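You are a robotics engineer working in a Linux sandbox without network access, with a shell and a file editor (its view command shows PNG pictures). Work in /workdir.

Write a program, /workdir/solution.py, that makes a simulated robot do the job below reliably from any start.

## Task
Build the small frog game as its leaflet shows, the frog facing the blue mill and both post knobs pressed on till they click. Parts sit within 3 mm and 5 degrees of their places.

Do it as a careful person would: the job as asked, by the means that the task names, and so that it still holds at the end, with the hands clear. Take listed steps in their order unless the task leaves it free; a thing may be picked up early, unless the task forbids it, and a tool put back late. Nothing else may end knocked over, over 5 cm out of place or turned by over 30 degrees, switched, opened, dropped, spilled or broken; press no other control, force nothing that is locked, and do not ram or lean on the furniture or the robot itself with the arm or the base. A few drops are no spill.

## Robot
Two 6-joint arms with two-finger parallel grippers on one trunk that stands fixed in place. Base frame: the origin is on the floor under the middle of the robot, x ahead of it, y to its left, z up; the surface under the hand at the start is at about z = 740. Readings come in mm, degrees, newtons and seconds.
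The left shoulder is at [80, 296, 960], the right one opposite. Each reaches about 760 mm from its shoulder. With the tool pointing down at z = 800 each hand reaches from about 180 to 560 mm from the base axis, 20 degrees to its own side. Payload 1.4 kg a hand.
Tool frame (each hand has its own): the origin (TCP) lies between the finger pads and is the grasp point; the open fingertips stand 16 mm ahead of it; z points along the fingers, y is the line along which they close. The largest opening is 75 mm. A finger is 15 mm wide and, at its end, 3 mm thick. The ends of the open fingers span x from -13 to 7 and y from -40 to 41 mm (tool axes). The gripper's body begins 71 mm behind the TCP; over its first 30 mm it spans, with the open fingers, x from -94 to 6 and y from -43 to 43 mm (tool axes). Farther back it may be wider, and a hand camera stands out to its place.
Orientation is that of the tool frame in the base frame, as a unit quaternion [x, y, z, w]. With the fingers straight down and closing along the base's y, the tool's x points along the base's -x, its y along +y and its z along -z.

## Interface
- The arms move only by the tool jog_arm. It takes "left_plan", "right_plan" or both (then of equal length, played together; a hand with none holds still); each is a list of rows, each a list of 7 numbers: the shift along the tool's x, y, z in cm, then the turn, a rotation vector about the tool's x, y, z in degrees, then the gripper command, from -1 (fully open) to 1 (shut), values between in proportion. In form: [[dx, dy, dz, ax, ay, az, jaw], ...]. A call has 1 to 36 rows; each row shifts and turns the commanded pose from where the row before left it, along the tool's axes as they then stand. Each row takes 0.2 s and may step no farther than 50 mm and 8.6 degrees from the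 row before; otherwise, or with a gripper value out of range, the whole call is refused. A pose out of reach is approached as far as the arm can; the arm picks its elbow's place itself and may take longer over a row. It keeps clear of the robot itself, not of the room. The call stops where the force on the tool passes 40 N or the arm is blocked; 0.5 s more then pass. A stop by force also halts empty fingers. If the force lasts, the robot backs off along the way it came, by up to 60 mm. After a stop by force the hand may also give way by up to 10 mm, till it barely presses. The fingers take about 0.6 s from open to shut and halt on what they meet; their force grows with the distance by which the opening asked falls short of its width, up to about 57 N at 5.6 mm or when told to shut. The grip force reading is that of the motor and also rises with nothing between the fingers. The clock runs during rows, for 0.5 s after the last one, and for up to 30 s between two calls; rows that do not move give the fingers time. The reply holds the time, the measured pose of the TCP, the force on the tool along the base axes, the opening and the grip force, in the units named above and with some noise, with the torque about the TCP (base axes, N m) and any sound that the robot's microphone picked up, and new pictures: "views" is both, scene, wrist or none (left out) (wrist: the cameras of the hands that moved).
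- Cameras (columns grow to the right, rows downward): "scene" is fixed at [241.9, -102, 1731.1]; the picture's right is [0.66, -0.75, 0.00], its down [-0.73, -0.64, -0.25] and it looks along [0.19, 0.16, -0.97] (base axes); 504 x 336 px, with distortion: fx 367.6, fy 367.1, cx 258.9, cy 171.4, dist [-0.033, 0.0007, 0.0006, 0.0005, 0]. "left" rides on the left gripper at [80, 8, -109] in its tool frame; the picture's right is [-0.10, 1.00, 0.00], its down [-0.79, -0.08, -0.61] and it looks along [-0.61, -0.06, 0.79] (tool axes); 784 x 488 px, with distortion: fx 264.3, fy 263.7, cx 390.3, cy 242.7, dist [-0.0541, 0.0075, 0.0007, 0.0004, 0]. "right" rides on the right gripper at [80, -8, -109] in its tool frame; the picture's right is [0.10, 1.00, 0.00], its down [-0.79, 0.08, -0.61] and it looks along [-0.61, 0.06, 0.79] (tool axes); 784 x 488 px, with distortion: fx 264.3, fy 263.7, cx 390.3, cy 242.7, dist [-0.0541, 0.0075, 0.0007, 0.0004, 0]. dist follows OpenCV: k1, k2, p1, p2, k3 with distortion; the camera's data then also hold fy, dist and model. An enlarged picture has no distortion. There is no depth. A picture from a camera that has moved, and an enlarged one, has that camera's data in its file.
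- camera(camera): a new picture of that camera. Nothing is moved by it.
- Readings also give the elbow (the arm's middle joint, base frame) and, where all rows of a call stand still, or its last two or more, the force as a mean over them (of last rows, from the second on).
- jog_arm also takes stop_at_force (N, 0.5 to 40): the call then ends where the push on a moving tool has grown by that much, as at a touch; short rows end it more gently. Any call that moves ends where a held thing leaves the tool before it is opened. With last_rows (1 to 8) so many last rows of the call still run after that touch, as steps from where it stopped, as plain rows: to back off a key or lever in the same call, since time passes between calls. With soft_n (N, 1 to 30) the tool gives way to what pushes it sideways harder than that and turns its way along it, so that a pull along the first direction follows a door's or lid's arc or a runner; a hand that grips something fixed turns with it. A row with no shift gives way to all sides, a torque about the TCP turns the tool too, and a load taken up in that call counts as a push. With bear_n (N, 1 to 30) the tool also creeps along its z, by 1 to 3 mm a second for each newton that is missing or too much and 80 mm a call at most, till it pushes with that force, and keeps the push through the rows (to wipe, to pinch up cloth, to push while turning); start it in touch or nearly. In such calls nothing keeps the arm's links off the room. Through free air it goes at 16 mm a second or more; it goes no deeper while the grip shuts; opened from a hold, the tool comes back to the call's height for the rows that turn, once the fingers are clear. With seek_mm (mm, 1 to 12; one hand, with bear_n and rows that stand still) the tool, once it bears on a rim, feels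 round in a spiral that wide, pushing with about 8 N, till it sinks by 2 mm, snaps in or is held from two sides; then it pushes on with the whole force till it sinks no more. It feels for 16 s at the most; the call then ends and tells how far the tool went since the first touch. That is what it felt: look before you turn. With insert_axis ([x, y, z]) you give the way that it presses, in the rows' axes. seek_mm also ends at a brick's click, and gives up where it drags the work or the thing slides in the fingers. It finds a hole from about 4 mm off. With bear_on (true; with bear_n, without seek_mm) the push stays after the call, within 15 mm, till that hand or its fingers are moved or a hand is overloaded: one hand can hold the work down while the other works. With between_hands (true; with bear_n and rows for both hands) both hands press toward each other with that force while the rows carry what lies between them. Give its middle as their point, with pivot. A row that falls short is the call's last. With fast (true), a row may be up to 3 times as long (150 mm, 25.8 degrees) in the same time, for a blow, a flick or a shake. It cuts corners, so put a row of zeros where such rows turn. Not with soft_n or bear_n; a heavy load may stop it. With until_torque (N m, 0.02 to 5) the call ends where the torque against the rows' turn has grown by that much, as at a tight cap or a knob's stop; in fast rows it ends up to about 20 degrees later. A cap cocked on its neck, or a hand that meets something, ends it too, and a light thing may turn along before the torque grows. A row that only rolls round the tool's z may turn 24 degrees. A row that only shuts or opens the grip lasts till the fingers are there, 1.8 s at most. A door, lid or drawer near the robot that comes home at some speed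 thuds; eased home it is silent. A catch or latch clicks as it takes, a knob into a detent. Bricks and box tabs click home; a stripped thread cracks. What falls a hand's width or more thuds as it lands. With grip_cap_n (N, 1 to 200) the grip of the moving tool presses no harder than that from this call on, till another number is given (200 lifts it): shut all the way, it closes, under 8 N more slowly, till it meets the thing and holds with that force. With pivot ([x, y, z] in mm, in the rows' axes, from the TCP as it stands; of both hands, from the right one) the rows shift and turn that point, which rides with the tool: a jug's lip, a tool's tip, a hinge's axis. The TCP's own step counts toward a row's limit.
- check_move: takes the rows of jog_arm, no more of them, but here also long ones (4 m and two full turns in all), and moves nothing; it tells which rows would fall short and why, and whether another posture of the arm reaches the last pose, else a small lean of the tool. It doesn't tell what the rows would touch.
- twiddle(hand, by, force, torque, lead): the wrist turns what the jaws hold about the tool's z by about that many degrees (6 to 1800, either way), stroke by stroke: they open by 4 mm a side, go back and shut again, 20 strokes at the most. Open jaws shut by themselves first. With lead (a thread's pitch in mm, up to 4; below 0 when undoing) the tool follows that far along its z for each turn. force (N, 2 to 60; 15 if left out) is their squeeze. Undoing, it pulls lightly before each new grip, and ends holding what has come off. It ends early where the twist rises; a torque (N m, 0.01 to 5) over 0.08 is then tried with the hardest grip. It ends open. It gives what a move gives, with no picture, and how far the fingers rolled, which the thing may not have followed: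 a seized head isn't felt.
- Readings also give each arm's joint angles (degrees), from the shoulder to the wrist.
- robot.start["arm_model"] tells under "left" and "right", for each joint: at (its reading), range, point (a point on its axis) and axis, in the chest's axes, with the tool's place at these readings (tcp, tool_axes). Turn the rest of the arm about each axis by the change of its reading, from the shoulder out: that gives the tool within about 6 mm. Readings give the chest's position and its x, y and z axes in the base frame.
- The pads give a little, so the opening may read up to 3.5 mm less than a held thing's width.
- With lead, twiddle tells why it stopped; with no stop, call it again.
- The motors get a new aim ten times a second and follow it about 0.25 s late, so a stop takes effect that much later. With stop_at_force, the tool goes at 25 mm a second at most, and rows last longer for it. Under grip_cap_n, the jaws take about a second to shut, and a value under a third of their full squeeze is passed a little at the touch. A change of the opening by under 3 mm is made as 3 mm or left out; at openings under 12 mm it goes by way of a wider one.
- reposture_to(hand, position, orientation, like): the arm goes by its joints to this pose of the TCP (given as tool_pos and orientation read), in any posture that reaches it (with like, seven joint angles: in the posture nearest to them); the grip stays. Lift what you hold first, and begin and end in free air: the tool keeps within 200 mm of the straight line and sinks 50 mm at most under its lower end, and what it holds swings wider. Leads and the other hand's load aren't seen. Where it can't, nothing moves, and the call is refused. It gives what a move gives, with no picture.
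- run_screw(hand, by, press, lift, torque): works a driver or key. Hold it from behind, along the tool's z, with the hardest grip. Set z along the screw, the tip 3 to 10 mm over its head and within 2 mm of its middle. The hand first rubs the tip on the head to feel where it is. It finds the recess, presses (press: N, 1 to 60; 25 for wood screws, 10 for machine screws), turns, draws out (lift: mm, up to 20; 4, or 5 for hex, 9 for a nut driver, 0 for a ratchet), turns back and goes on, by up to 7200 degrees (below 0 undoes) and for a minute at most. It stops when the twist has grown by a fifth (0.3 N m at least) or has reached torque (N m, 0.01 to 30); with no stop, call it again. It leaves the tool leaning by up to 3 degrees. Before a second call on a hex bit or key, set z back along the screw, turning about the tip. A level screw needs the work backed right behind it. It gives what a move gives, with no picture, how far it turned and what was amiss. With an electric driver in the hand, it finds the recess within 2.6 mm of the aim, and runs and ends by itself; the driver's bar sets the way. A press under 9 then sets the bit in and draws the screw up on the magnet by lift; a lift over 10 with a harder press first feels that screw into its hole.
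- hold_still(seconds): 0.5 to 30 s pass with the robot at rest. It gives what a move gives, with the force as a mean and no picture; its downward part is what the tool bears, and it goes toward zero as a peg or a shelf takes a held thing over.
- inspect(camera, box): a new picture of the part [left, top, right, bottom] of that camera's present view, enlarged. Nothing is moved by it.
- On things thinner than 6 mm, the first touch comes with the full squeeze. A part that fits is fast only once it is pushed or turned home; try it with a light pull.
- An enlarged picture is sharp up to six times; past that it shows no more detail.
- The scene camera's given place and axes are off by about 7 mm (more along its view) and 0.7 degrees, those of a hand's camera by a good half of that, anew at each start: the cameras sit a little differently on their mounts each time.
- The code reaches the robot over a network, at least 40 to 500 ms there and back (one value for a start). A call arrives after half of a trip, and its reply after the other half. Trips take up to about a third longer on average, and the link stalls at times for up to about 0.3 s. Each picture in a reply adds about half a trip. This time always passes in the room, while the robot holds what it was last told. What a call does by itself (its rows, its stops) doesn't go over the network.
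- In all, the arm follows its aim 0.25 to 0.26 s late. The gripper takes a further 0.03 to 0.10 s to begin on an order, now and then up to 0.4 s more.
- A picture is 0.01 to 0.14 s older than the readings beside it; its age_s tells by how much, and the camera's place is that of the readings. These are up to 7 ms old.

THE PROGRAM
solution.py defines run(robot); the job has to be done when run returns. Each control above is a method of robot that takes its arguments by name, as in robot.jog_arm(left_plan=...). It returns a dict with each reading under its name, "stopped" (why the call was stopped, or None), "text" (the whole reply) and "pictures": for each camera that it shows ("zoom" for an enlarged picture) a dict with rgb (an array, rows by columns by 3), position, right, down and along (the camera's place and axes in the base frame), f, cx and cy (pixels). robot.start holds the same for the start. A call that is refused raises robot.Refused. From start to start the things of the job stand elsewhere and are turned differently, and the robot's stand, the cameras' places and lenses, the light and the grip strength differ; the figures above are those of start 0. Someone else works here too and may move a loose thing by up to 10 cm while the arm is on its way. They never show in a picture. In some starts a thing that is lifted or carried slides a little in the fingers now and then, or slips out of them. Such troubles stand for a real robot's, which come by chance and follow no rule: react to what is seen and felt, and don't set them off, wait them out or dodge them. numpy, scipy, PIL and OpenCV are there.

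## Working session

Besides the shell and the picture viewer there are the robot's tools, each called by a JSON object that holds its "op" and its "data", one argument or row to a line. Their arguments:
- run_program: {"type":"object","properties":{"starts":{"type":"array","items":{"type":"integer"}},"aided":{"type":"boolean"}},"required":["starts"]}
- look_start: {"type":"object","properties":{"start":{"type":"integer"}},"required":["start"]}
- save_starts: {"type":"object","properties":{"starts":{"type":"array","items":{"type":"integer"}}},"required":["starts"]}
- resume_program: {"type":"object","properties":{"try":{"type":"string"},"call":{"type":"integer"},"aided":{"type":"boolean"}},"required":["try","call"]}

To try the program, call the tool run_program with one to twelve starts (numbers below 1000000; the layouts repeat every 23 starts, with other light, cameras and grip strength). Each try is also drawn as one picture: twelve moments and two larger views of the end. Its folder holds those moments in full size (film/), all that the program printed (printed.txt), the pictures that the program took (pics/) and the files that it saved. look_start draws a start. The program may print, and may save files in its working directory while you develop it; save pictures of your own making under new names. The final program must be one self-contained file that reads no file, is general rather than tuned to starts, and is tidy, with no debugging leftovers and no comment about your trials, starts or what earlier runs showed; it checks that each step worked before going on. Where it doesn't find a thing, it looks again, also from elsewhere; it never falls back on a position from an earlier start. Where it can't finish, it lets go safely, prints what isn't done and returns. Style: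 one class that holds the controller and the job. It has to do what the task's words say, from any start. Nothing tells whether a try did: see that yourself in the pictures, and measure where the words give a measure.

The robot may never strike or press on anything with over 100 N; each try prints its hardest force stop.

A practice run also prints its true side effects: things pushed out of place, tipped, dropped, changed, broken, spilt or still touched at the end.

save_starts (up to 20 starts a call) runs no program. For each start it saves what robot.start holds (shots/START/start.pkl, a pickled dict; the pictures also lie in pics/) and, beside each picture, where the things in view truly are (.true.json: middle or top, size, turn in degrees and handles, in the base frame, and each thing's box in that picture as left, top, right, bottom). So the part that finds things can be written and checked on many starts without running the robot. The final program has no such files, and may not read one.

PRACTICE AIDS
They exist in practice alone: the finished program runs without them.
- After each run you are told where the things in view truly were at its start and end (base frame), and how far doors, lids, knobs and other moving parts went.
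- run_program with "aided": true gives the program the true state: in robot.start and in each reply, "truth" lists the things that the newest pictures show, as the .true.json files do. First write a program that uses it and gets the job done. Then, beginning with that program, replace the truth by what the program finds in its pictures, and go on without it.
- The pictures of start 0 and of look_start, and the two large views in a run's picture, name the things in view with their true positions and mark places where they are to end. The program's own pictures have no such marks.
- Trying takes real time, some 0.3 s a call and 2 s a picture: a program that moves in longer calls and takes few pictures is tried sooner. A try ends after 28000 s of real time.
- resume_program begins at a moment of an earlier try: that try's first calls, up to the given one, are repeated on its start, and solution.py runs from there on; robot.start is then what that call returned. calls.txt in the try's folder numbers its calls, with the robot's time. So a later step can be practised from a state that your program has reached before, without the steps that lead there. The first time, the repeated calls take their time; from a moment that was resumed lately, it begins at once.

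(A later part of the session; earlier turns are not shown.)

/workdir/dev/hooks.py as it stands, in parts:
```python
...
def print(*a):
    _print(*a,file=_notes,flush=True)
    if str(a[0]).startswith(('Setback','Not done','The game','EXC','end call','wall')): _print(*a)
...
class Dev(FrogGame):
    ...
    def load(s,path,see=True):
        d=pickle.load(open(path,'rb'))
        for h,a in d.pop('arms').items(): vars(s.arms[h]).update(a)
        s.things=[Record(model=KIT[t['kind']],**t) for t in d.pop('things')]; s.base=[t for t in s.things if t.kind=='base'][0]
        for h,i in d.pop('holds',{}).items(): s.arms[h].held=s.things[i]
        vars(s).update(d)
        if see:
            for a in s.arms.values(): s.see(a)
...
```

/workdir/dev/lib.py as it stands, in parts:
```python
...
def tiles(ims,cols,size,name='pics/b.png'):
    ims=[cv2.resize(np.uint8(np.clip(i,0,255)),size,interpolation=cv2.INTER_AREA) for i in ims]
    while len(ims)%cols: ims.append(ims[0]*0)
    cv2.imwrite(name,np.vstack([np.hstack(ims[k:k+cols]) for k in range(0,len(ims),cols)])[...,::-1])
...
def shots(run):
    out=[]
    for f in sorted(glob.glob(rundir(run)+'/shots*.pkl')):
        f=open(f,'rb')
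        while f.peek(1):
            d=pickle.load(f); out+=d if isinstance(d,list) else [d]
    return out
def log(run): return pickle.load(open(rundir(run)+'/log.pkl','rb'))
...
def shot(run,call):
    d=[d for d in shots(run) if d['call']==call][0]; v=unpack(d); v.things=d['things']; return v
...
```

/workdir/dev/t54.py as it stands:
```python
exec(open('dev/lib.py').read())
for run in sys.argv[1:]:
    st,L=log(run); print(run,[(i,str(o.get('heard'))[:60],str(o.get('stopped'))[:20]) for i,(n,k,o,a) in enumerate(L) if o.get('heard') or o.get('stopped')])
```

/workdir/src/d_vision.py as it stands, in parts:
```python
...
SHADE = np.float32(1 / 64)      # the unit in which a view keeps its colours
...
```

{"op": "run_program", "data": {
  "starts": [0,2,6,18,21,14,19,3]
}}

```text
start 0: the program ran to its end; ended at 1132 s after 587 calls; force stops 0; side effects: none; picture: runs/038_start0/film.png
truly, at the start (base frame, mm): small frog game base middle [455.0, 20.0, 818.0], turned -90.0 degrees; brass frog middle [477.0, -213.0, 765.0], turned -116.0 degrees; blue mill middle [301.0, -242.0, 753.0], turned -146.0 degrees; yellow bridge middle [335.0, 41.0, 763.0], turned 122.0 degrees; sloping side board middle [452.0, 225.0, 785.0], turned 7.0 degrees; yellow bridge middle [617.0, -80.0, 760.0], turned 89.0 degrees; sloping side board middle [447.0, 263.0, 785.0], turned 7.0 degrees; lettered back board middle [442.0, 301.0, 794.0], turned 7.0 degrees; top rail middle [298.0, 69.0, 746.0], turned -87.0 degrees; yellow sun middle [593.0, 33.0, 766.0], turned -24.0 degrees; post knob middle [584.0, 109.0, 753.0], turned 119.0 degrees; post knob middle [355.0, 161.0, 753.0], turned 141.0 degrees; board holder middle [447.0, 263.0, 754.0],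 turned 7.0 degrees; peg holder middle [449.0, -151.0, 752.0], turned -83.0 degrees; piston wing nut middle [430.0, 570.0, 751.0], turned -90.0 degrees; brass follower middle [340.0, 600.0, 745.0], turned -90.0 degrees
truly, at the end (base frame, mm): small frog game base middle [434.0, 23.0, 818.0], turned -90.0 degrees; brass frog middle [459.0, 23.0, 797.0], turned -90.0 degrees; blue mill middle [384.0, 22.0, 807.0], turned -90.0 degrees; yellow bridge middle [384.0, 81.0, 794.0], turned 90.0 degrees; sloping side board middle [435.0, 122.0, 820.0], turned 0.0 degrees; yellow bridge middle [383.0, -35.0, 794.0], turned -90.0 degrees; sloping side board middle [433.0, -76.0, 820.0], turned 0.0 degrees; lettered back board middle [518.0, 21.0, 829.0], turned -90.0 degrees; top rail middle [518.0, 22.0, 881.0], turned -90.0 degrees; yellow sun middle [518.0, 22.0, 903.0], turned -89.0 degrees; post knob middle [517.0, -77.0, 901.0], turned 160.0 degrees; post knob middle [518.0, 121.0, 901.0], turned -50.0 degrees; board holder middle [446.0, 261.0, 754.0], turned 5.0 degrees; peg holder middle [449.0, -151.0, 752.0], turned -83.0 degrees; brass follower middle [340.0, 600.0, 745.0], turned -90.0 degrees; piston wing nut middle [430.0, 570.0, 751.0], turned -90.0 degrees
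The game is built.
end call 587 t=1132 cpu=415
wall 2092 mem 369

start 2: the program ran to its end; ended at 1450 s after 527 calls; force stops 0; side effects: none; picture: runs/038_start2/film.png
truly, at the start (base frame, mm): small frog game base middle [399.0, 40.0, 818.0], turned -90.0 degrees; brass frog middle [382.0, -233.0, 759.0], turned 20.0 degrees; blue mill middle [531.0, -267.0, 753.0], turned -105.0 degrees; yellow bridge middle [217.0, -116.0, 760.0], turned -101.0 degrees; sloping side board middle [415.0, 202.0, 785.0], turned -5.0 degrees; yellow bridge middle [461.0, -224.0, 760.0], turned 45.0 degrees; sloping side board middle [418.0, 240.0, 785.0], turned -5.0 degrees; lettered back board middle [421.0, 278.0, 794.0], turned -5.0 degrees; top rail middle [260.0, 16.0, 746.0], turned -91.0 degrees; yellow sun middle [453.0, -105.0, 757.0], turned -83.0 degrees; post knob middle [468.0, 330.0, 753.0], turned 112.0 degrees; post knob middle [232.0, 175.0, 753.0], turned -18.0 degrees; peg holder middle [365.0, -160.0, 752.0], turned -90.0 degrees; board holder middle [418.0, 240.0, 754.0], turned -5.0 degrees; frog game leaflet middle [710.0, -3.0, 873.0], turned -93.0 degrees
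truly, at the end (base frame, mm): small frog game base middle [399.0, 40.0, 818.0], turned -90.0 degrees; brass frog middle [424.0, 40.0, 797.0], turned -90.0 degrees; blue mill middle [348.0, 40.0, 807.0], turned -90.0 degrees; sloping side board middle [415.0, 202.0, 785.0], turned -5.0 degrees; yellow bridge middle [348.0, -19.0, 794.0], turned 89.0 degrees; sloping side board middle [418.0, 240.0, 785.0], turned -5.0 degrees; lettered back board middle [421.0, 278.0, 794.0], turned -5.0 degrees; top rail middle [260.0, 16.0, 746.0], turned -91.0 degrees; yellow sun middle [453.0, -105.0, 757.0], turned -83.0 degrees; post knob middle [468.0, 330.0, 753.0], turned 112.0 degrees; post knob middle [232.0, 175.0, 753.0], turned -18.0 degrees; board holder middle [418.0, 240.0, 754.0], turned -5.0 degrees; peg holder middle [365.0, -160.0, 752.0], turned -90.0 degrees; brass follower middle [290.0, 600.0, 745.0], turned -90.0 degrees
Setback: the frog is not where it was
Setback: the mill was not between the fingers as it should be
Setback: the bridge has slipped out of the fingers
Setback: not found: bridge
Setback: not found: bridge
Setback: not found: bridge
Setback: not found: bridge
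Setback: not found: bridge
Setback: not found: bridge
Setback: not found: bridge
Not done: bridge, side board, side board, back board, rail, knob, knob, sun
end call 527 t=1450 cpu=555
wall 2259 mem 369

start 6: the program ran to its end; ended at 1010 s after 527 calls; force stops 0; side effects: none; picture: runs/038_start6/film.png
truly, at the start (base frame, mm): small frog game base middle [446.0, 58.0, 818.0], turned -94.0 degrees; brass frog middle [310.0, -201.0, 764.0], turned 63.0 degrees; blue mill middle [389.0, -223.0, 753.0], turned 103.0 degrees; yellow bridge middle [275.0, -47.0, 760.0], turned -55.0 degrees; sloping side board middle [526.0, 272.0, 785.0], turned -25.0 degrees; yellow bridge middle [456.0, -166.0, 760.0], turned 30.0 degrees; sloping side board middle [541.0, 307.0, 785.0], turned -25.0 degrees; lettered back board middle [557.0, 341.0, 794.0], turned -25.0 degrees; top rail middle [312.0, 70.0, 746.0], turned -90.0 degrees; yellow sun middle [603.0, 81.0, 766.0], turned -132.0 degrees; post knob middle [289.0, 306.0, 753.0], turned 91.0 degrees; post knob middle [342.0, 290.0, 753.0], turned 65.0 degrees; peg holder middle [415.0, -110.0, 752.0], turned -90.0 degrees; board holder middle [541.0, 307.0, 754.0], turned -25.0 degrees
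truly, at the end (base frame, mm): small frog game base middle [446.0, 58.0, 818.0], turned -94.0 degrees; brass frog middle [471.0, 56.0, 797.0], turned -94.0 degrees; blue mill middle [396.0, 62.0, 807.0], turned 86.0 degrees; yellow bridge middle [392.0, 4.0, 794.0], turned -95.0 degrees; sloping side board middle [454.0, 157.0, 820.0], turned -4.0 degrees; yellow bridge middle [401.0, 119.0, 794.0], turned 86.0 degrees; sloping side board middle [439.0, -41.0, 820.0], turned -4.0 degrees; lettered back board middle [530.0, 52.0, 829.0], turned -94.0 degrees; top rail middle [530.0, 51.0, 881.0], turned -94.0 degrees; yellow sun middle [530.0, 50.0, 903.0], turned -94.0 degrees; post knob middle [538.0, 150.0, 901.0], turned 126.0 degrees; post knob middle [522.0, -47.0, 901.0], turned -36.0 degrees; peg holder middle [415.0, -110.0, 752.0], turned -90.0 degrees; board holder middle [541.0, 306.0, 754.0], turned -25.0 degrees
Setback: the mill was not between the fingers as it should be
The game is built.
end call 527 t=1010 cpu=363
wall 1868 mem 381

start 18: the program ran to its end; ended at 1726 s after 975 calls; force stops 0; side effects: none; picture: runs/038_start18/film.png
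truly, at the start (base frame, mm): small frog game base middle [555.0, 20.0, 818.0], turned -90.0 degrees; brass frog middle [553.0, -201.0, 764.0], turned -124.0 degrees; blue mill middle [653.0, -218.0, 753.0], turned -89.0 degrees; yellow bridge middle [434.0, 36.0, 746.0], turned -92.0 degrees; sloping side board middle [556.0, 192.0, 785.0], turned 17.0 degrees; yellow bridge middle [416.0, -241.0, 760.0], turned -113.0 degrees; sloping side board middle [545.0, 228.0, 785.0], turned 17.0 degrees; lettered back board middle [534.0, 265.0, 794.0], turned 17.0 degrees; top rail middle [400.0, 42.0, 746.0], turned -90.0 degrees; yellow sun middle [702.0, -15.0, 766.0], turned -155.0 degrees; post knob middle [406.0, 330.0, 753.0], turned 95.0 degrees; post knob middle [401.0, 279.0, 753.0], turned 126.0 degrees; peg holder middle [533.0, -140.0, 752.0], turned -91.0 degrees; board holder middle [545.0, 228.0, 754.0], turned 17.0 degrees
truly, at the end (base frame, mm): small frog game base middle [464.0, 19.0, 818.0], turned -89.0 degrees; brass frog middle [490.0, 18.0, 797.0], turned -89.0 degrees; blue mill middle [415.0, 18.0, 807.0], turned -89.0 degrees; yellow bridge middle [414.0, 76.0, 794.0], turned -89.0 degrees; sloping side board middle [464.0, 117.0, 820.0], turned 1.0 degrees; yellow bridge middle [416.0, -39.0, 794.0], turned -89.0 degrees; sloping side board middle [466.0, -81.0, 820.0], turned 1.0 degrees; lettered back board middle [549.0, 18.0, 829.0], turned -89.0 degrees; top rail middle [549.0, 19.0, 881.0], turned -89.0 degrees; yellow sun middle [549.0, 19.0, 903.0], turned -89.0 degrees; post knob middle [549.0, -80.0, 901.0], turned 110.0 degrees; post knob middle [547.0, 118.0, 901.0], turned 50.0 degrees; board holder middle [544.0, 230.0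, 754.0], turned 16.0 degrees; brass follower middle [440.0, 600.0, 745.0], turned -90.0 degrees; peg holder middle [533.0, -140.0, 752.0], turned -91.0 degrees; piston wing nut middle [530.0, 570.0, 751.0], turned -90.0 degrees
Setback: the bridge is not where it was
Setback: the base does not come nearer
The game is built.
end call 975 t=1726 cpu=546
wall 2830 mem 526

start 21: the program ran to its end; ended at 1313 s after 555 calls; force stops 0; side effects: none; picture: runs/038_start21/film.png
truly, at the start (base frame, mm): small frog game base middle [451.0, -34.0, 818.0], turned -80.0 degrees; brass frog middle [357.0, -282.0, 759.0], turned -31.0 degrees; blue mill middle [571.0, -265.0, 753.0], turned -67.0 degrees; yellow bridge middle [223.0, 21.0, 760.0], turned 72.0 degrees; sloping side board middle [391.0, 168.0, 785.0], turned -13.0 degrees; yellow bridge middle [241.0, -38.0, 763.0], turned 176.0 degrees; sloping side board middle [399.0, 205.0, 785.0], turned -13.0 degrees; lettered back board middle [408.0, 242.0, 794.0], turned -13.0 degrees; top rail middle [298.0, 0.0, 746.0], turned -86.0 degrees; yellow sun middle [286.0, -273.0, 766.0], turned -49.0 degrees; post knob middle [239.0, 189.0, 753.0], turned 58.0 degrees; post knob middle [263.0, 254.0, 753.0], turned -117.0 degrees; board holder middle [399.0, 205.0, 754.0], turned -13.0 degrees; peg holder middle [365.0, -210.0, 752.0], turned -90.0 degrees; frog game leaflet middle [700.0, 19.0, 873.0], turned -97.0 degrees
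truly, at the end (base frame, mm): small frog game base middle [452.0, -34.0, 818.0], turned -80.0 degrees; brass frog middle [476.0, -29.0, 797.0], turned -79.0 degrees; blue mill middle [402.0, -44.0, 807.0], turned -80.0 degrees; yellow bridge middle [392.0, 15.0, 794.0], turned -80.0 degrees; sloping side board middle [433.0, 64.0, 820.0], turned 10.0 degrees; yellow bridge middle [412.0, -100.0, 794.0], turned 101.0 degrees; sloping side board middle [468.0, -131.0, 820.0], turned 10.0 degrees; lettered back board middle [534.0, -19.0, 829.0], turned -80.0 degrees; top rail middle [533.0, -18.0, 881.0], turned -80.0 degrees; yellow sun middle [533.0, -17.0, 903.0], turned -79.0 degrees; post knob middle [516.0, 79.0, 901.0], turned 151.0 degrees; post knob middle [552.0, -116.0, 901.0], turned -26.0 degrees; peg holder middle [365.0, -210.0, 752.0], turned -90.0 degrees; board holder middle [399.0, 205.0, 754.0], turned -13.0 degrees; scrap tray middle [500.0, 520.0, 753.0], turned -90.0 degrees
Setback: the knob was not between the fingers as it should be
The game is built.
end call 555 t=1313 cpu=363
wall 2080 mem 427

start 14: the program ran to its end; ended at 1866 s after 938 calls; force stops 0; side effects: none; picture: runs/038_start14/film.png
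truly, at the start (base frame, mm): small frog game base middle [498.0, 0.0, 818.0], turned -89.0 degrees; brass frog middle [367.0, -255.0, 764.0], turned 40.0 degrees; blue mill middle [640.0, -27.0, 753.0], turned 160.0 degrees; yellow bridge middle [509.0, -229.0, 760.0], turned -135.0 degrees; sloping side board middle [500.0, 149.0, 785.0], turned 3.0 degrees; yellow bridge middle [446.0, -240.0, 760.0], turned 167.0 degrees; sloping side board middle [498.0, 187.0, 785.0], turned 3.0 degrees; lettered back board middle [496.0, 225.0, 794.0], turned 3.0 degrees; top rail middle [369.0, 24.0, 746.0], turned 89.0 degrees; yellow sun middle [645.0, -245.0, 766.0], turned 52.0 degrees; post knob middle [476.0, 278.0, 753.0], turned -144.0 degrees; post knob middle [372.0, 178.0, 753.0], turned -57.0 degrees; brass follower middle [390.0, 600.0, 745.0], turned -90.0 degrees; piston wing nut middle [480.0, 570.0, 751.0], turned -90.0 degrees; piston spacer middle [390.0, 700.0, 752.0], turned -90.0 degrees; board holder middle [498.0, 187.0, 754.0], turned 3.0 degrees
truly, at the end (base frame, mm): small frog game base middle [431.0, -1.0, 818.0], turned -89.0 degrees; brass frog middle [456.0, 0.0, 797.0], turned -89.0 degrees; blue mill middle [382.0, -3.0, 807.0], turned 91.0 degrees; yellow bridge middle [380.0, 56.0, 794.0], turned -89.0 degrees; sloping side board middle [433.0, -99.0, 820.0], turned 1.0 degrees; yellow bridge middle [383.0, -59.0, 794.0], turned -89.0 degrees; sloping side board middle [429.0, 99.0, 820.0], turned 1.0 degrees; lettered back board middle [515.0, 1.0, 829.0], turned -89.0 degrees; top rail middle [516.0, 1.0, 881.0], turned 91.0 degrees; yellow sun middle [516.0, 0.0, 903.0], turned 92.0 degrees; post knob middle [517.0, -98.0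, 901.0], turned 144.0 degrees; post knob middle [513.0, 100.0, 901.0], turned 98.0 degrees; peg holder middle [465.0, -160.0, 752.0], turned -90.0 degrees; board holder middle [498.0, 187.0, 754.0], turned 2.0 degrees; brass follower middle [390.0, 600.0, 745.0], turned -90.0 degrees; piston wing nut middle [480.0, 570.0, 751.0], turned -90.0 degrees
Setback: the base does not come nearer
Setback: the base does not come nearer
Setback: the base does not come nearer
The game is built.
end call 938 t=1866 cpu=454
wall 2953 mem 304

start 19: the program ran to its end; ended at 1603 s after 807 calls; force stops 0; side effects: none; picture: runs/038_start19/film.png
truly, at the start (base frame, mm): small frog game base middle [466.0, 1.0, 818.0], turned -93.0 degrees; brass frog middle [306.0, 7.0, 777.0], turned 131.0 degrees; blue mill middle [601.0, 163.0, 753.0], turned 104.0 degrees; yellow bridge middle [532.0, -231.0, 760.0], turned -158.0 degrees; sloping side board middle [475.0, 173.0, 785.0], turned -7.0 degrees; yellow bridge middle [381.0, -245.0, 760.0], turned -93.0 degrees; sloping side board middle [479.0, 211.0, 785.0], turned -7.0 degrees; lettered back board middle [484.0, 249.0, 794.0], turned -7.0 degrees; top rail middle [312.0, 10.0, 746.0], turned -90.0 degrees; yellow sun middle [610.0, -23.0, 766.0], turned -131.0 degrees; post knob middle [307.0, 276.0, 753.0], turned -98.0 degrees; post knob middle [598.0, 61.0, 753.0], turned -169.0 degrees; peg holder middle [415.0, -160.0, 752.0], turned -90.0 degrees; brass follower middle [340.0, 600.0, 745.0], turned -90.0 degrees; piston wing nut middle [430.0, 570.0, 751.0], turned -90.0 degrees; piston spacer middle [340.0, 700.0, 752.0], turned -90.0 degrees
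truly, at the end (base frame, mm): small frog game base middle [426.0, 4.0, 818.0], turned -93.0 degrees; brass frog middle [451.0, 2.0, 797.0], turned -93.0 degrees; blue mill middle [377.0, 7.0, 807.0], turned 87.0 degrees; yellow bridge middle [380.0, 64.0, 794.0], turned -93.0 degrees; sloping side board middle [430.0, 103.0, 820.0], turned -3.0 degrees; yellow bridge middle [373.0, -52.0, 794.0], turned 87.0 degrees; sloping side board middle [421.0, -96.0, 820.0], turned -3.0 degrees; lettered back board middle [509.0, -2.0, 829.0], turned -93.0 degrees; top rail middle [511.0, -1.0, 881.0], turned 87.0 degrees; yellow sun middle [511.0, -1.0, 903.0], turned -93.0 degrees; post knob middle [515.0, 98.0, 901.0], turned 156.0 degrees; post knob middle [505.0, -100.0, 901.0], turned -140.0 degrees; peg holder middle [415.0, -160.0, 752.0], turned -90.0 degrees; board holder middle [479.0, 210.0, 754.0], turned -7.0 degrees; piston wing nut middle [430.0, 570.0, 751.0], turned -90.0 degrees; scrap tray middle [550.0, 570.0, 753.0], turned -90.0 degrees
Setback: no hand can get at the rail
Setback: the base is not in sight
Setback: the base is not in sight
Setback: the base is not in sight
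Setback: the base is not in sight
The game is built.
end call 807 t=1602 cpu=592
wall 2714 mem 421

start 3: the program ran to its end; ended at 1108 s after 574 calls; force stops 0; side effects: none; picture: runs/038_start3/film.png
truly, at the start (base frame, mm): small frog game base middle [476.0, -19.0, 818.0], turned 88.0 degrees; brass frog middle [473.0, -264.0, 762.0], turned -93.0 degrees; blue mill middle [392.0, -312.0, 753.0], turned -128.0 degrees; yellow bridge middle [273.0, -290.0, 760.0], turned -71.0 degrees; sloping side board middle [444.0, 178.0, 785.0], turned 14.0 degrees; yellow bridge middle [586.0, -271.0, 760.0], turned 97.0 degrees; sloping side board middle [435.0, 215.0, 785.0], turned 14.0 degrees; lettered back board middle [425.0, 252.0, 794.0], turned 14.0 degrees; top rail middle [283.0, -11.0, 746.0], turned -88.0 degrees; yellow sun middle [335.0, -96.0, 766.0], turned -57.0 degrees; post knob middle [297.0, 131.0, 753.0], turned -172.0 degrees; post knob middle [578.0, 172.0, 753.0], turned -64.0 degrees; brass follower middle [340.0, 550.0, 745.0], turned -90.0 degrees; peg holder middle [429.0, -210.0, 752.0], turned -89.0 degrees; piston wing nut middle [430.0, 520.0, 751.0], turned -90.0 degrees; piston spacer middle [340.0, 650.0, 752.0], turned -90.0 degrees
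truly, at the end (base frame, mm): small frog game base middle [477.0, -19.0, 818.0], turned 88.0 degrees; brass frog middle [452.0, -18.0, 797.0], turned 88.0 degrees; blue mill middle [526.0, -20.0, 807.0], turned -92.0 degrees; yellow bridge middle [525.0, -78.0, 794.0], turned -92.0 degrees; sloping side board middle [480.0, 80.0, 820.0], turned 178.0 degrees; yellow bridge middle [528.0, 38.0, 794.0], turned 88.0 degrees; sloping side board middle [474.0, -117.0, 820.0], turned 178.0 degrees; lettered back board middle [393.0, -16.0, 829.0], turned -92.0 degrees; top rail middle [392.0, -17.0, 881.0], turned -92.0 degrees; yellow sun middle [393.0, -17.0, 903.0], turned -92.0 degrees; post knob middle [396.0, 83.0, 901.0], turned 161.0 degrees; post knob middle [389.0, -115.0, 901.0], turned -107.0 degrees; board holder middle [434.0, 218.0, 754.0], turned 14.0 degrees; peg holder middle [429.0, -210.0, 752.0], turned -89.0 degrees; scrap tray middle [550.0, 520.0, 753.0], turned -90.0 degrees
Setback: the side board does not sit right
The game is built.
end call 574 t=1108 cpu=348
wall 1966 mem 376
```

```bash
cd /workdir && cut -c1-170 runs/038_start2/notes.txt | grep -v '^spot' | sed -n 1,75p
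```

```text
survey 20 20 47 [0, 0, 0, 0, 0, 0, 0, 0, 0, 0, 0, 0, 0, 0, 0, 0, 0, 0, 0, 0] 151.4
stock base(398 38 818 y-90 t0) side board(414 201 784 y-5 t0) side board(417 239 784 y-5 t0) back board(420 277 794 y175 t0) board holder(417 239 754 y-5 t0) rail(258 15 
== call 69 t=189 cpu=120 PICK frog right w38 d4 sq1 c5.3 tilt 14 from (376 -215 747 y21 t37) to (365 -258 740 y-113 t0)
confirm frog 0.23 459 [ 0.3 -0.5 -2.4 -0.1  0.2 -1.4]
confirm frog 0.26 999 [-0.7 -0.9 -0.7 -0.1  1.6  0.1]
confirm frog 0.32 1552 [-0.9 -0.  -0.6 -1.3  2.3  0.2]
gripped frog 38.5 37.5 1.1
  slid? 0.43 0.34 [-4.2  1.1  1.4  0.4 -5.8  0.3]
  in hand 0.43 450 [-0.5  1.5 -0.6  0.3  2.   0.4]
  -- put, call 82
  better 0.32 0.37
  slid? 0.37 0.35 [ 0.5  1.5  6.3 -0.6  6.8 -0.7]
  in hand 0.37 466 [-1.4  0.4  3.4 -0.  -3.4 -0.4]
down 0.5 -1.1 [-0.5, -0.2, 0.8]
down -2.0 -3.3 [-1.3, -2.1, 0.1]
down -4.5 -3.4 [0.3, 1.3, 1.4]
down -7.0 -3.7 [-0.9, 0.1, 4.5]
confirm frog 0.11 529 [ -6.3 -10.6  -0.4  -2.8   2.2   1.8]
Setback: the frog is not where it was
   (call 95)
  -- search, call 95
== call 110 t=298 cpu=150 PICK frog right w38 d9 sq1 c4.7 tilt 43 from (302 -261 745 y-3 t35) to 0
confirm frog 0.37 565 [-2.5  0.3 -2.   0.2  0.3  0.1]
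confirm frog 0.35 1160 [ 0.1  0.9  0.3  0.3 -0.  -0. ]
confirm frog 0.37 1756 [ 0.1  0.  -0.3  0.2 -0.  -0. ]
gripped frog 38.5 37.5 0.8
  slid? 0.37 0.34 [-0.6  1.   0.8 -0.2  0.6 -0.1]
  in hand 0.37 595 [-0.5  0.7 -0.3 -0.1  0.4 -0.1]
  -- put, call 124
  slid? 0.38 0.41 [-0.8 -0.3  1.2 -0.2 -2.2 -0.1]
  in hand 0.38 582 [ 0.5 -0.7  0.6  0.2 -2.3  0.2]
  slid? 0.46 0.45 [-0.3  0.2  0.2 -0.1 -0.2 -0. ]
  in hand 0.46 581 [ 0.   0.1 -0.2 -0.1 -0.1  0. ]
hover frog [ 2.3 -0.8 18.   0.2 -0.1 -0.3] 2.61
entered [ 0.3 -0.7 -0.7  0.1  0.1 -0. ] [-1.2, -0.1, -0.5]
lowered [ 0.4 -0.7 -1.   0.   0.1 -0.1] [0.0, -0.9, 4.1]
sits frog True 0.41 635 [ 1.   0.4 -1.1  0.2 -0.7  0.1]
== call 141 t=358 cpu=165 PICK mill right w25 d4 sq1 c0.8 tilt 0 from (530 -268 740 y74 t0) to 0
confirm mill 0.77 416 [-1.1 -0.2 -2.4  0.1  0.1  0.1]
confirm mill 0.38 842 [ 0.1  0.1 -0.3  0.   0.   0. ]
confirm mill 0.26 1272 [ 0.   0.  -0.1  0.   0.   0. ]
gripped mill 25.4 0.0 1.6
Setback: the mill was not between the fingers as it should be
   (call 153)
  -- search, call 153
== call 165 t=414 cpu=183 PICK mill right w54 d9 sq1 c1.9 tilt 18 from (606 -279 753 y74 t90) to 0
confirm mill 0.71 457 [-0.4  0.1 -2.1 -0.1 -0.2 -0. ]
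confirm mill 0.74 921 [-1.   0.4  0.3  0.1  0.1  0. ]
confirm mill 0.74 1384 [-0.2 -0.2  0.2  0.   0.1  0. ]
gripped mill 54.0 52.7 0.8
  in hand 0.73 482 [-0.1  0.7  0.2  0.   0.  -0.2]
  -- put, call 179
  in hand 0.75 480 [ 0.3 -0.5 -0.1 -0.2  0.4  0.1]
  in hand 0.72 480 [-0.2  0.  -0.   0.  -0.4  0. ]
hover mill [ 0.8 -2.3 16.6 -0.2  0.2 -0.3] 2.53
entered [-0.   1.   3.4  0.2 -0.5  0.2] [-0.2, -2.2, 1.1]
lowered [-0.2  0.5 -0.1  0.2 -0.2  0.2] [1.1, 1.3, 1.4]
sits mill True 0.47 484 [-1.   0.4 -0.4  0.4 70.3  0. ]
== call 196 t=460 cpu=196 PICK bridge right w12 d4 sq1 c0.0 tilt 0 from (460 -225 740 y45 t0) to 0
confirm bridge 0.74 449 [-0.9  0.1 -2.1  0.4 -0.2  0.1]
confirm bridge 0.74 884 [ 0.2 -0.4 -0.4 -0.3  0.2 -0.1]
confirm bridge 0.76 1323 [ 0.  -0.2 -0.2 -0.2  0.2 -0. ]
gripped bridge 12.0 11.1 1.0
  in hand 0.74 269 [-1.   0.5 -1.1  1.4 -0.5  0.1]
  -- put, call 208
  in hand 0.82 295 [-0.2 -0.3  0.7 -0.2  0.3 -0.5]
  in hand 0.81 297 [ 0.2 -0.  -0.3 -0.  -0.1  0.1]
hover bridge [-0.2  1.2 20.3  0.   0.3  0.3] 1.25
entered [-0.2  1.1  4.2  0.2 -0.1  0.3] [-0.1, -0.7, 1.5]
lowered [-0.2  1.2 -1.   0.2  0.2  0.2] [0.0, -0.2, 2.2]
sits bridge True 0.83 424 [-0.2  0.  -0.3 -0.4  0.3 -0.5]
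== call 224 t=502 cpu=206 PICK bridge right w46 d9 sq1 c9.1 tilt 32 from (216 -117 740 y-102 t0) to (448 -256 740 y29 t0)
confirm bridge 0.8 329 [-0.5 -0.4 -0.5 -0.5 -0.6 -0.1]
confirm bridge 0.71 693 [-0.6  0.2 -0.5 -0.   0.8 -0. ]
confirm bridge 0.74 1022 [ 0.   0.1 -0.2  0.  -0.3 -0. ]
```

View /workdir/runs/038_start18/film.png

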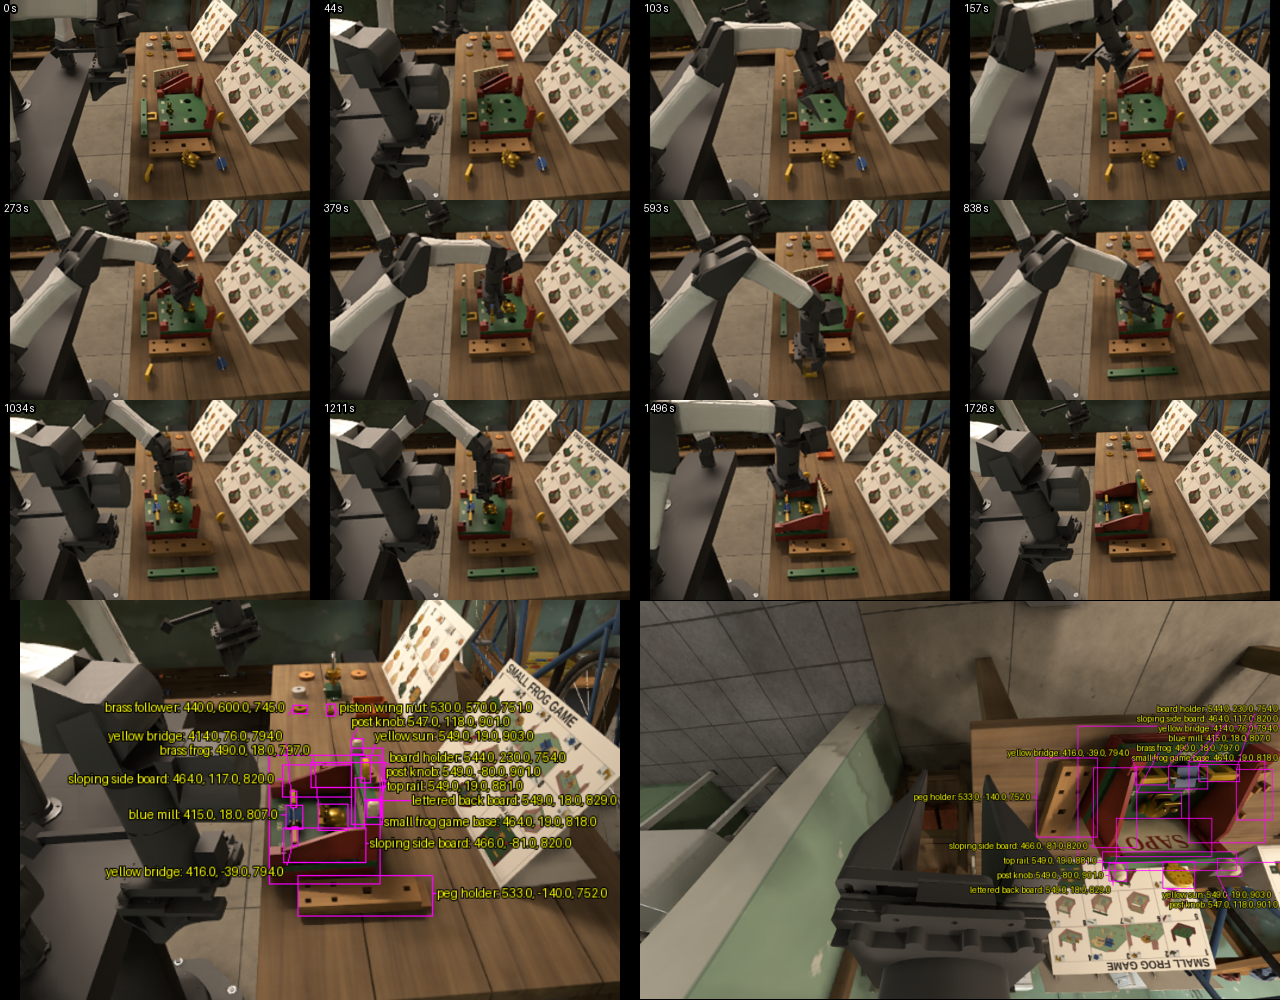

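```bash
cd /workdir && export OMP_NUM_THREADS=1; cut -c1-170 runs/038_start2/notes.txt | grep -v '^spot' | sed -n 76,84p; python3 dev/t54.py 038_start2 | cut -c1-200; python3 - <<'P'
exec(open('dev/lib.py').read())
st,L=log('038_start2')
for i in range(230,242):
    n,k,o,a=L[i]; print(i+1,n,len(k.get('right_plan',[])),o.get('right_tool_pos'),o.get('right_finger_gap'),o.get('right_finger_force'),o.get('right_ft_force'),o.get('stopped'),o.get('heard'))
print([ (d['call'],d['arm'][0],d['dist'] is None) for d in shots('038_start2') if 224<d['call']<262])
P
```

```text
gripped bridge 46.0 45.1 0.5
  in hand 0.83 382 [-0.3  0.4 -0.3  0.4  0.2 -0.1]
  -- put, call 236
Setback: the bridge has slipped out of the fingers
   (call 237)
  -- search, call 239
Setback: not found: bridge
   (call 276)
  -- search, call 276
038_start2 [(236, 'thud', 'stopped in row 6 (ri')]
231 jog_arm 3 [229.8, -117.0, 792.6] 61.3 0.1 [0.7, -0.7, 2.1] None None
232 inspect 0 None None None None None None
233 jog_arm 5 [219.6, -115.2, 778.4] 61.3 0.1 [-1.4, -2.1, 1.6] None None
234 jog_arm 2 [219.1, -115.0, 778.0] 45.1 55.6 [-0.8, -1.4, 1.1] None None
235 jog_arm 5 [222.2, -112.4, 807.1] 45.1 56.0 [0.4, 0.1, -1.5] None None
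236 inspect 0 None None None None None None
237 jog_arm 16 [253.0, -143.9, 838.8] 0.0 42.5 [0.3, -0.6, -0.2] stopped in row 6 (right hand): the held thing left the tool; the commanded pose is now the measured one thud
238 reposture_to 0 [252.9, -143.8, 838.7] 0.0 43.1 [-1.2, 0.7, 0.6] None None
239 jog_arm 4 [253.9, -140.8, 865.4] 0.0 43.1 [0.8, -0.5, -1.5] None None
240 jog_arm 8 [287.0, -114.1, 980.4] 0.0 42.9 [0.3, 0.8, 1.2] None None
241 camera 0 None None None None None None
242 jog_arm 8 [280.7, -346.1, 984.5] 0.0 43.1 [1.6, 0.9, 0.6] None None
[(227, 'r', False), (228, 'r', True), (230, 'r', True), (232, 'r', True), (236, 'r', True), (241, 'r', False), (244, 'l', False), (247, 'r', False), (249, 'r', False), (251, 'r', False), (253, 'r', False), (255, 'l', False), (257, 'l', False), (259, 'r', False), (261, 'l', False)]
```

```bash
cd /workdir && export OMP_NUM_THREADS=1; ls runs/038_start2/film | head -20; python3 - <<'P'
exec(open('dev/lib.py').read())
ims=[shot('038_start2',c).rgb*SHADE for c in (227,241,247)]
f=sorted(glob.glob('runs/038_start2/film/*'))
ims+=[cv2.imread(f[k])[...,::-1] for k in (7,)]
tiles(ims,2,(784,488))
P
```

```text
00_0s.png
01_40s.png
02_78s.png
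03_144s.png
04_239s.png
05_344s.png
06_486s.png
07_678s.png
08_892s.png
09_1109s.png
10_1304s.png
11_1450s.png
```

View /workdir/pics/b.png

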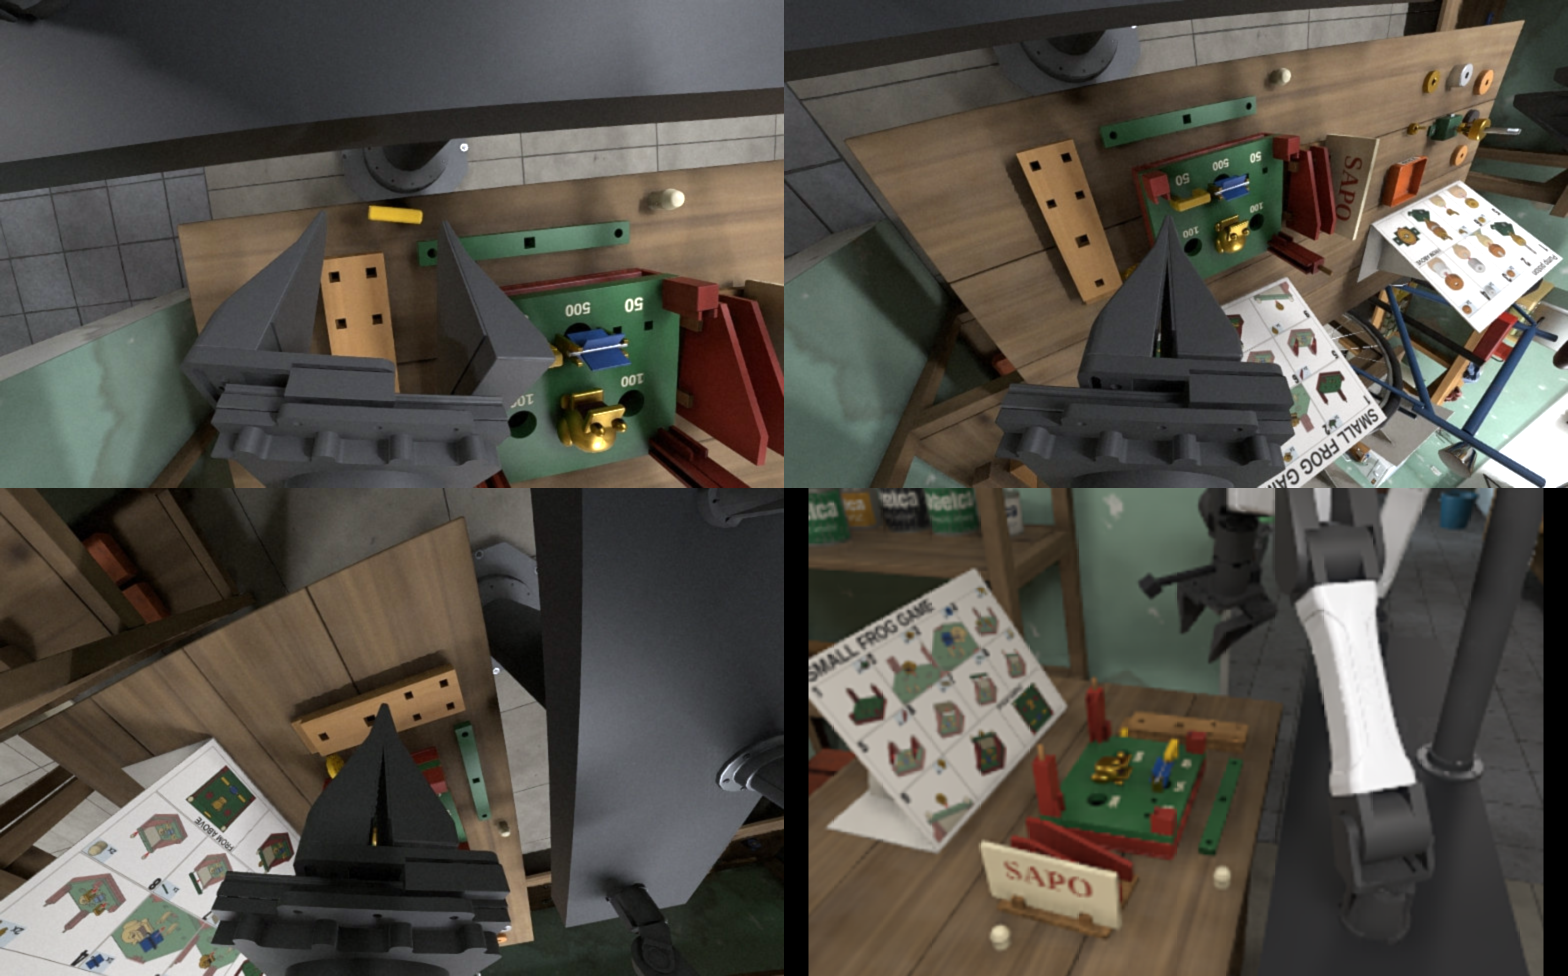

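```bash
cd /workdir && export OMP_NUM_THREADS=1; python3 - <<'P'
import glob,pickle
for f in sorted(glob.glob('runs/*/log.pkl')):
    try: st,L=pickle.load(open(f,'rb'))
    except Exception as e: continue
    ev=[(i+1,x[2].get('heard'),str(x[2].get('stopped'))[15:70]) for i,x in enumerate(L) if x[2].get('stopped') or x[2].get('heard')=='thud']
    if ev and len(L)>100: print(f[5:-8],len(L),ev[:4])
P
grep -E '^(stroke|Setback|== PULL)' runs/038_start14/notes.txt | cut -c1-150 | head -30; grep -A42 -m1 '== PULL' runs/038_start14/notes.txt | cut -c1-120
```

```text
030_start1 716 [(367, 'thud', '16 (right hand): the held thing left the tool; the comm')]
037_start2 692 [(590, 'snap', '6 (left hand): the held thing left the tool; the comman')]
038_start2 527 [(237, 'thud', '6 (right hand): the held thing left the tool; the comma')]
== PULL call 262 (42,)
stroke right 17 [-5.   0.5  0.   0.   0.  -1.1] [37.   0.5  0.   0.   0.  -1.1]
stroke left 20 [-6.7  1.2  0.   0.   0.   1.6] [30.4  1.6  0.   0.   0.   0.5]
stroke right 18 [-4.   0.6  0.   0.   0.  -0.9] [26.3  2.2  0.   0.   0.  -0.4]
stroke left 18 [-4.4 -0.2  0.   0.   0.   0.8] [21.9  2.   0.   0.   0.   0.4]
stroke right 18 [-6.   0.1  0.   0.   0.  -1.3] [15.9  2.1  0.   0.   0.  -0.8]
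stroke left 17 [-4.5 -1.9  0.   0.   0.   1.2] [11.4  0.2  0.   0.   0.   0.4]
Setback: the base does not come nearer
== PULL call 425 (28,)
stroke right 17 [-1.3  0.1  0.   0.   0.  -0.5] [26.7  0.1  0.   0.   0.  -0.5]
stroke left 18 [-0.5 -0.3  0.   0.   0.   0.1] [26.2 -0.3  0.   0.   0.  -0.4]
stroke left 18 [-4.7 -0.4  0.   0.   0.   1. ] [21.5 -0.6  0.   0.   0.   0.6]
stroke right 19 [-4.3 -0.   0.   0.   0.  -1. ] [17.2 -0.6  0.   0.   0.  -0.4]
stroke left 18 [-2.3 -0.6  0.   0.   0.   0.7] [14.9 -1.2  0.   0.   0.   0.3]
Setback: the base does not come nearer
== PULL call 559 (28,)
stroke right 17 [-2.9  0.2  0.   0.   0.  -0.8] [25.1  0.2  0.   0.   0.  -0.8]
stroke left 19 [-7.9 -1.5  0.   0.   0.   2.1] [17.3 -1.3  0.   0.   0.   1.3]
stroke right 19 [-9.9  1.1  0.   0.   0.  -1.9] [ 7.4 -0.2  0.   0.   0.  -0.6]
stroke left 8 [-1.  -0.2  0.   0.   0.   0.3] [ 6.3 -0.4  0.   0.   0.  -0.3]
stroke left 7 [0.5 0.5 0.  0.  0.  0.2] [ 6.9  0.1  0.   0.   0.  -0.1]
Setback: the base does not come nearer
== PULL call 262 (42,)
pull 1.0 [-1.  -0.7  4.8 -0.  -0.1  0.1] [-0.4, -1.1, 3.1]
pull 1.5 [-1.5 -0.5  5.  -0.1 -1.5 -0.3] [4.0, 0.9, -1.0]
pull 2.2 [-2.2 -0.2  5.   0.1 -1.8 -0.3] [7.3, 2.8, 0.3]
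pull 3.0 [-3.   0.   4.7  0.2 -1.9 -0.2] [2.6, -1.7, 4.2]
pull 3.8 [-3.8 -0.2  4.5  0.2 -1.6 -0.3] [6.6, 0.7, 3.9]
pull 4.6 [-4.6 -0.1  4.4  0.2 -1.5 -0.4] [5.2, -1.4, 1.9]
pull 5.0 [-5.  -0.   4.3  0.3 -1.8 -0.3] [7.1, 1.0, 5.1]
pull 5.2 [-5.2  0.1  4.5  0.4 -1.7 -0.3] [5.8, -0.3, 4.2]
pull 5.5 [-5.5  0.2  4.4  0.4 -1.7 -0.2] [7.7, -0.8, 4.7]
pull 5.6 [-5.6  0.5  4.4  0.5 -1.7 -0.1] [10.2, 1.6, 4.6]
pull 7.6 [-7.6  1.   5.   0.5 -1.6 -0.1] [10.0, 0.2, 3.7]
pull 7.9 [-7.9  1.   5.   0.4 -1.8  0. ] [11.1, 1.1, 6.0]
pull 8.2 [-8.2  0.9  4.9  0.5 -1.9  0.1] [11.8, 0.5, 5.6]
pull 9.4 [-9.4  1.1  4.8  0.5 -1.7 -0.2] [11.5, -0.2, 6.1]
pull 11.2 [-11.2   1.2   5.    0.4  -1.6   0. ] [12.8, 0.3, 6.0]
pull 15.3 [-15.3   1.7   5.5   0.1  -1.1  -0. ] [13.2, 0.6, 6.7]
stroke right 17 [-5.   0.5  0.   0.   0.  -1.1] [37.   0.5  0.   0.   0.  -1.1]
pull -1.2 [ 1.2 -0.7  5.6 -0.3 -0.4  0.1] [0.3, 0.6, 2.2]
pull -0.7 [ 0.7 -1.2  4.9 -0.7 -1.5  0.6] [4.4, -1.6, -0.5]
pull 2.1 [-2.1 -1.8  3.9 -0.5 -1.3 -0.2] [2.7, -0.8, 3.5]
pull 2.5 [-2.5 -1.8  3.6 -0.5 -1.3  0.4] [-0.6, 1.1, 5.1]
pull 8.4 [-8.4 -2.6  3.2 -0.5 -1.1 -0.4] [6.4, -1.8, -0.5]
pull 9.6 [-9.6 -2.2  2.8 -0.7 -1.1  0.3] [4.3, -2.0, -0.4]
pull 10.6 [-10.6  -2.2   2.6  -0.5  -1.5   0.4] [5.2, -2.6, -0.4]
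pull 10.9 [-10.9  -1.9   2.4  -0.5  -1.9   0.5] [4.1, -0.9, 0.1]
pull 11.0 [-11.   -1.6   2.8  -0.6  -1.9   0.6] [6.3, -1.8, 1.6]
pull 12.1 [-12.1  -1.1   3.4  -0.3  -1.5   0.4] [3.9, 0.3, 2.2]
pull 12.3 [-12.3  -1.    3.6  -0.3  -1.4   0.4] [8.6, -2.4, 0.4]
pull 12.8 [-12.8  -0.8   3.   -0.3  -1.3   0.4] [8.8, -2.1, 2.3]
pull 13.0 [-13.   -0.7   3.1  -0.6  -1.8   0.3] [11.4, -1.8, 2.0]
pull 16.1 [-16.1   0.2   3.7  -0.3  -0.9   0.3] [9.5, -1.6, 2.4]
pull 16.5 [-16.5   0.4   3.8  -0.6  -1.6   0.6] [12.5, -2.0, 1.2]
pull 17.4 [-17.4   0.5   3.4  -0.3  -1.1   0.6] [8.9, -0.2, 3.8]
pull 19.5 [-19.5   1.2   3.9  -0.2  -0.9   0.7] [8.7, 1.4, 4.2]
stroke left 20 [-6.7  1.2  0.   0.   0.   1.6] [30.4  1.6  0.   0.   0.   0.5]
pull 0.3 [-0.3  0.3 -0.5  0.2  0.1 -0.1] [-2.8, -1.8, 1.1]
pull 0.9 [-0.9  0.4  0.2  0.8 -1.4 -0.1] [5.5, 3.4, -0.5]
pull 2.5 [-2.5 -0.3  1.5  0.2 -1.5 -0.1] [5.3, 2.1, 0.5]
pull 4.2 [-4.2  0.   3.4  0.3 -1.5 -0.2] [8.3, 3.5, -1.7]
pull 5.8 [-5.8 -0.6  3.   0.1 -1.4 -0.2] [2.6, -0.5, 0.0]
pull 6.7 [-6.7 -0.5  3.7  0.1 -1.5 -0.2] [9.1, 1.6, -1.8]
pull 7.3 [-7.3 -0.2  3.6  0.1 -1.3 -0.3] [5.1, 0.8, 0.3]
```

```bash
cd /workdir && export OMP_NUM_THREADS=1; for r in 6 21 3; do grep -B6 -A1 '^Setback' runs/038_start$r/notes.txt | cut -c1-150; echo; done; grep -E '^(==|Setback|stroke|   \(call)' runs/038_start19/notes.txt | cut -c1-150 | tail -32
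```

```text
sits frog True 0.38 706 [ 0.3  0.5 -1.2  0.   0.1  0.2]
== call 126 t=304 cpu=150 PICK mill right w25 d4 sq1 c0.9 tilt 16 from (380 -226 740 y-78 t0) to 0
confirm mill 0.81 432 [ 0.5  0.3 -2.2 -0.2 -0.   0. ]
confirm mill 0.38 912 [-0.   0.3 -0.4  0.1  0.  -0. ]
confirm mill 0.25 1367 [-0.   0.1 -0.2  0.   0.  -0. ]
gripped mill 25.4 0.0 0.3
Setback: the mill was not between the fingers as it should be
   (call 139)

sits rail True 0.66 297 [ 0.  -0.2 -0.1  0.5 -0.1  0. ]
== call 399 t=992 cpu=300 PICK knob left w22 d9 sq1 c0.6 tilt 25 from (243 253 740 y163 t1) to 1
confirm knob 0.95 256 [ 0.5  0.   0.   0.5 -1.   1.1]
confirm knob 0.51 481 [ 0.  -0.1 -0.  -0.  -0.2  1.3]
confirm knob 0.36 742 [0.3 0.2 0.  0.2 0.1 1.5]
gripped knob 22.3 0.0 2.1
Setback: the knob was not between the fingers as it should be
   (call 414)

hover sun [ 0.9  1.3 17.7 -0.3  0.1  0.6] 1.75
entered [-0.5  0.2  3.3  0.3  0.1 -0.1] [-0.6, -1.0, 1.7]
lowered [ 0.1 -1.   1.2 -0.2  0.   0.2] [2.5, -0.8, 3.5]
  wiggle 4 [ 0.9 -0.6  0.9 -1.   0.1  0.2] [0.2, -0.2, 3.5] False
sits sun True 0.58 321 [ 0.2  0.3 -0.3 -0.2 -0.3 -0. ]
sits side board False 0.78 321 [-3.4 -0.2  1.5  0.1 -0.4 -0.1]
Setback: the side board does not sit right
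   (call 488)

== call 147 t=410 cpu=206 PICK frog left w38 d4 sq1 c0.3 tilt 16 from (308 6 752 y132 t0) to 0
== call 175 t=465 cpu=222 PICK mill left w54 d9 sq1 c3.7 tilt 20 from (608 165 765 y104 t180) to 0
== call 204 t=510 cpu=238 PICK bridge right w12 d4 sq1 c0.0 tilt 0 from (387 -243 740 y-93 t0) to 0
== call 234 t=561 cpu=251 PICK bridge right w12 d4 sq1 c0.1 tilt 16 from (542 -229 740 y-158 t0) to 1
Setback: no hand can get at the rail
   (call 261)
== call 261 t=604 cpu=293 PICK rail right w24 d12 sq1 c10.0 tilt 0 from (318 12 740 y90 t0) to (404 -240 740 y-2 t0)
== PULL call 283 (42,)
stroke left 17 [-14.9   3.4   0.    0.    0.    3.7] [27.1  3.4  0.   0.   0.   3.7]
stroke right 29 [-16.5  -0.4   0.    0.    0.   -3. ] [10.6  3.   0.   0.   0.   0.7]
stroke right 11 [-1.8  0.6  0.   0.   0.  -0.4] [8.8 3.7 0.  0.  0.  0.3]
stroke right 9 [-0.5  0.2  0.   0.   0.  -0.3] [ 8.3  3.9  0.   0.   0.  -0. ]
stroke left 8 [-0.1 -0.3  0.   0.   0.   0.1] [8.2 3.6 0.  0.  0.  0.1]
stroke right 8 [-5.4 -0.1  0.   0.   0.  -1.1] [ 2.8  3.5  0.   0.   0.  -1. ]
== call 432 t=879 cpu=363 PICK side board left w8 d4 sq1 c0.1 tilt 8 from (481 176 750 y-7 t0) to 1
== call 466 t=951 cpu=387 PICK side board left w8 d9 sq1 c2.9 tilt 32 from (485 214 749 y-7 t0) to 0
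== call 496 t=1010 cpu=407 PICK back board left w8 d4 sq1 c3.8 tilt 56 from (490 251 750 y173 t0) to 0
== call 525 t=1072 cpu=427 PICK rail right w24 d12 sq1 c4.0 tilt 8 from (413 -234 741 y5 t0) to 0
== call 558 t=1142 cpu=446 PICK knob left w22 d9 sq1 c1.0 tilt 32 from (313 277 740 y43 t0) to 1
Setback: the base is not in sight
   (call 578)
Setback: the base is not in sight
   (call 584)
== call 599 t=1224 cpu=477 PICK knob left w22 d9 sq1 c1.0 tilt 33 from (305 159 740 y166 t1) to 1
Setback: the base is not in sight
   (call 618)
== call 631 t=1290 cpu=498 PICK knob left w22 d9 sq1 c1.3 tilt 41 from (319 171 740 y178 t1) to 1
Setback: the base is not in sight
   (call 651)
== call 664 t=1358 cpu=528 PICK knob left w22 d9 sq1 c1.2 tilt 25 from (299 156 740 y147 t1) to 1
== call 718 t=1448 cpu=547 PICK knob left w22 d9 sq1 c3.0 tilt 40 from (604 65 740 y-163 t0) to 0
== call 754 t=1509 cpu=570 PICK sun right w16 d4 sq0 c9.8 tilt 49 from (616 -20 740 y-131 t0) to (308 244 740 y-112 t0)
```

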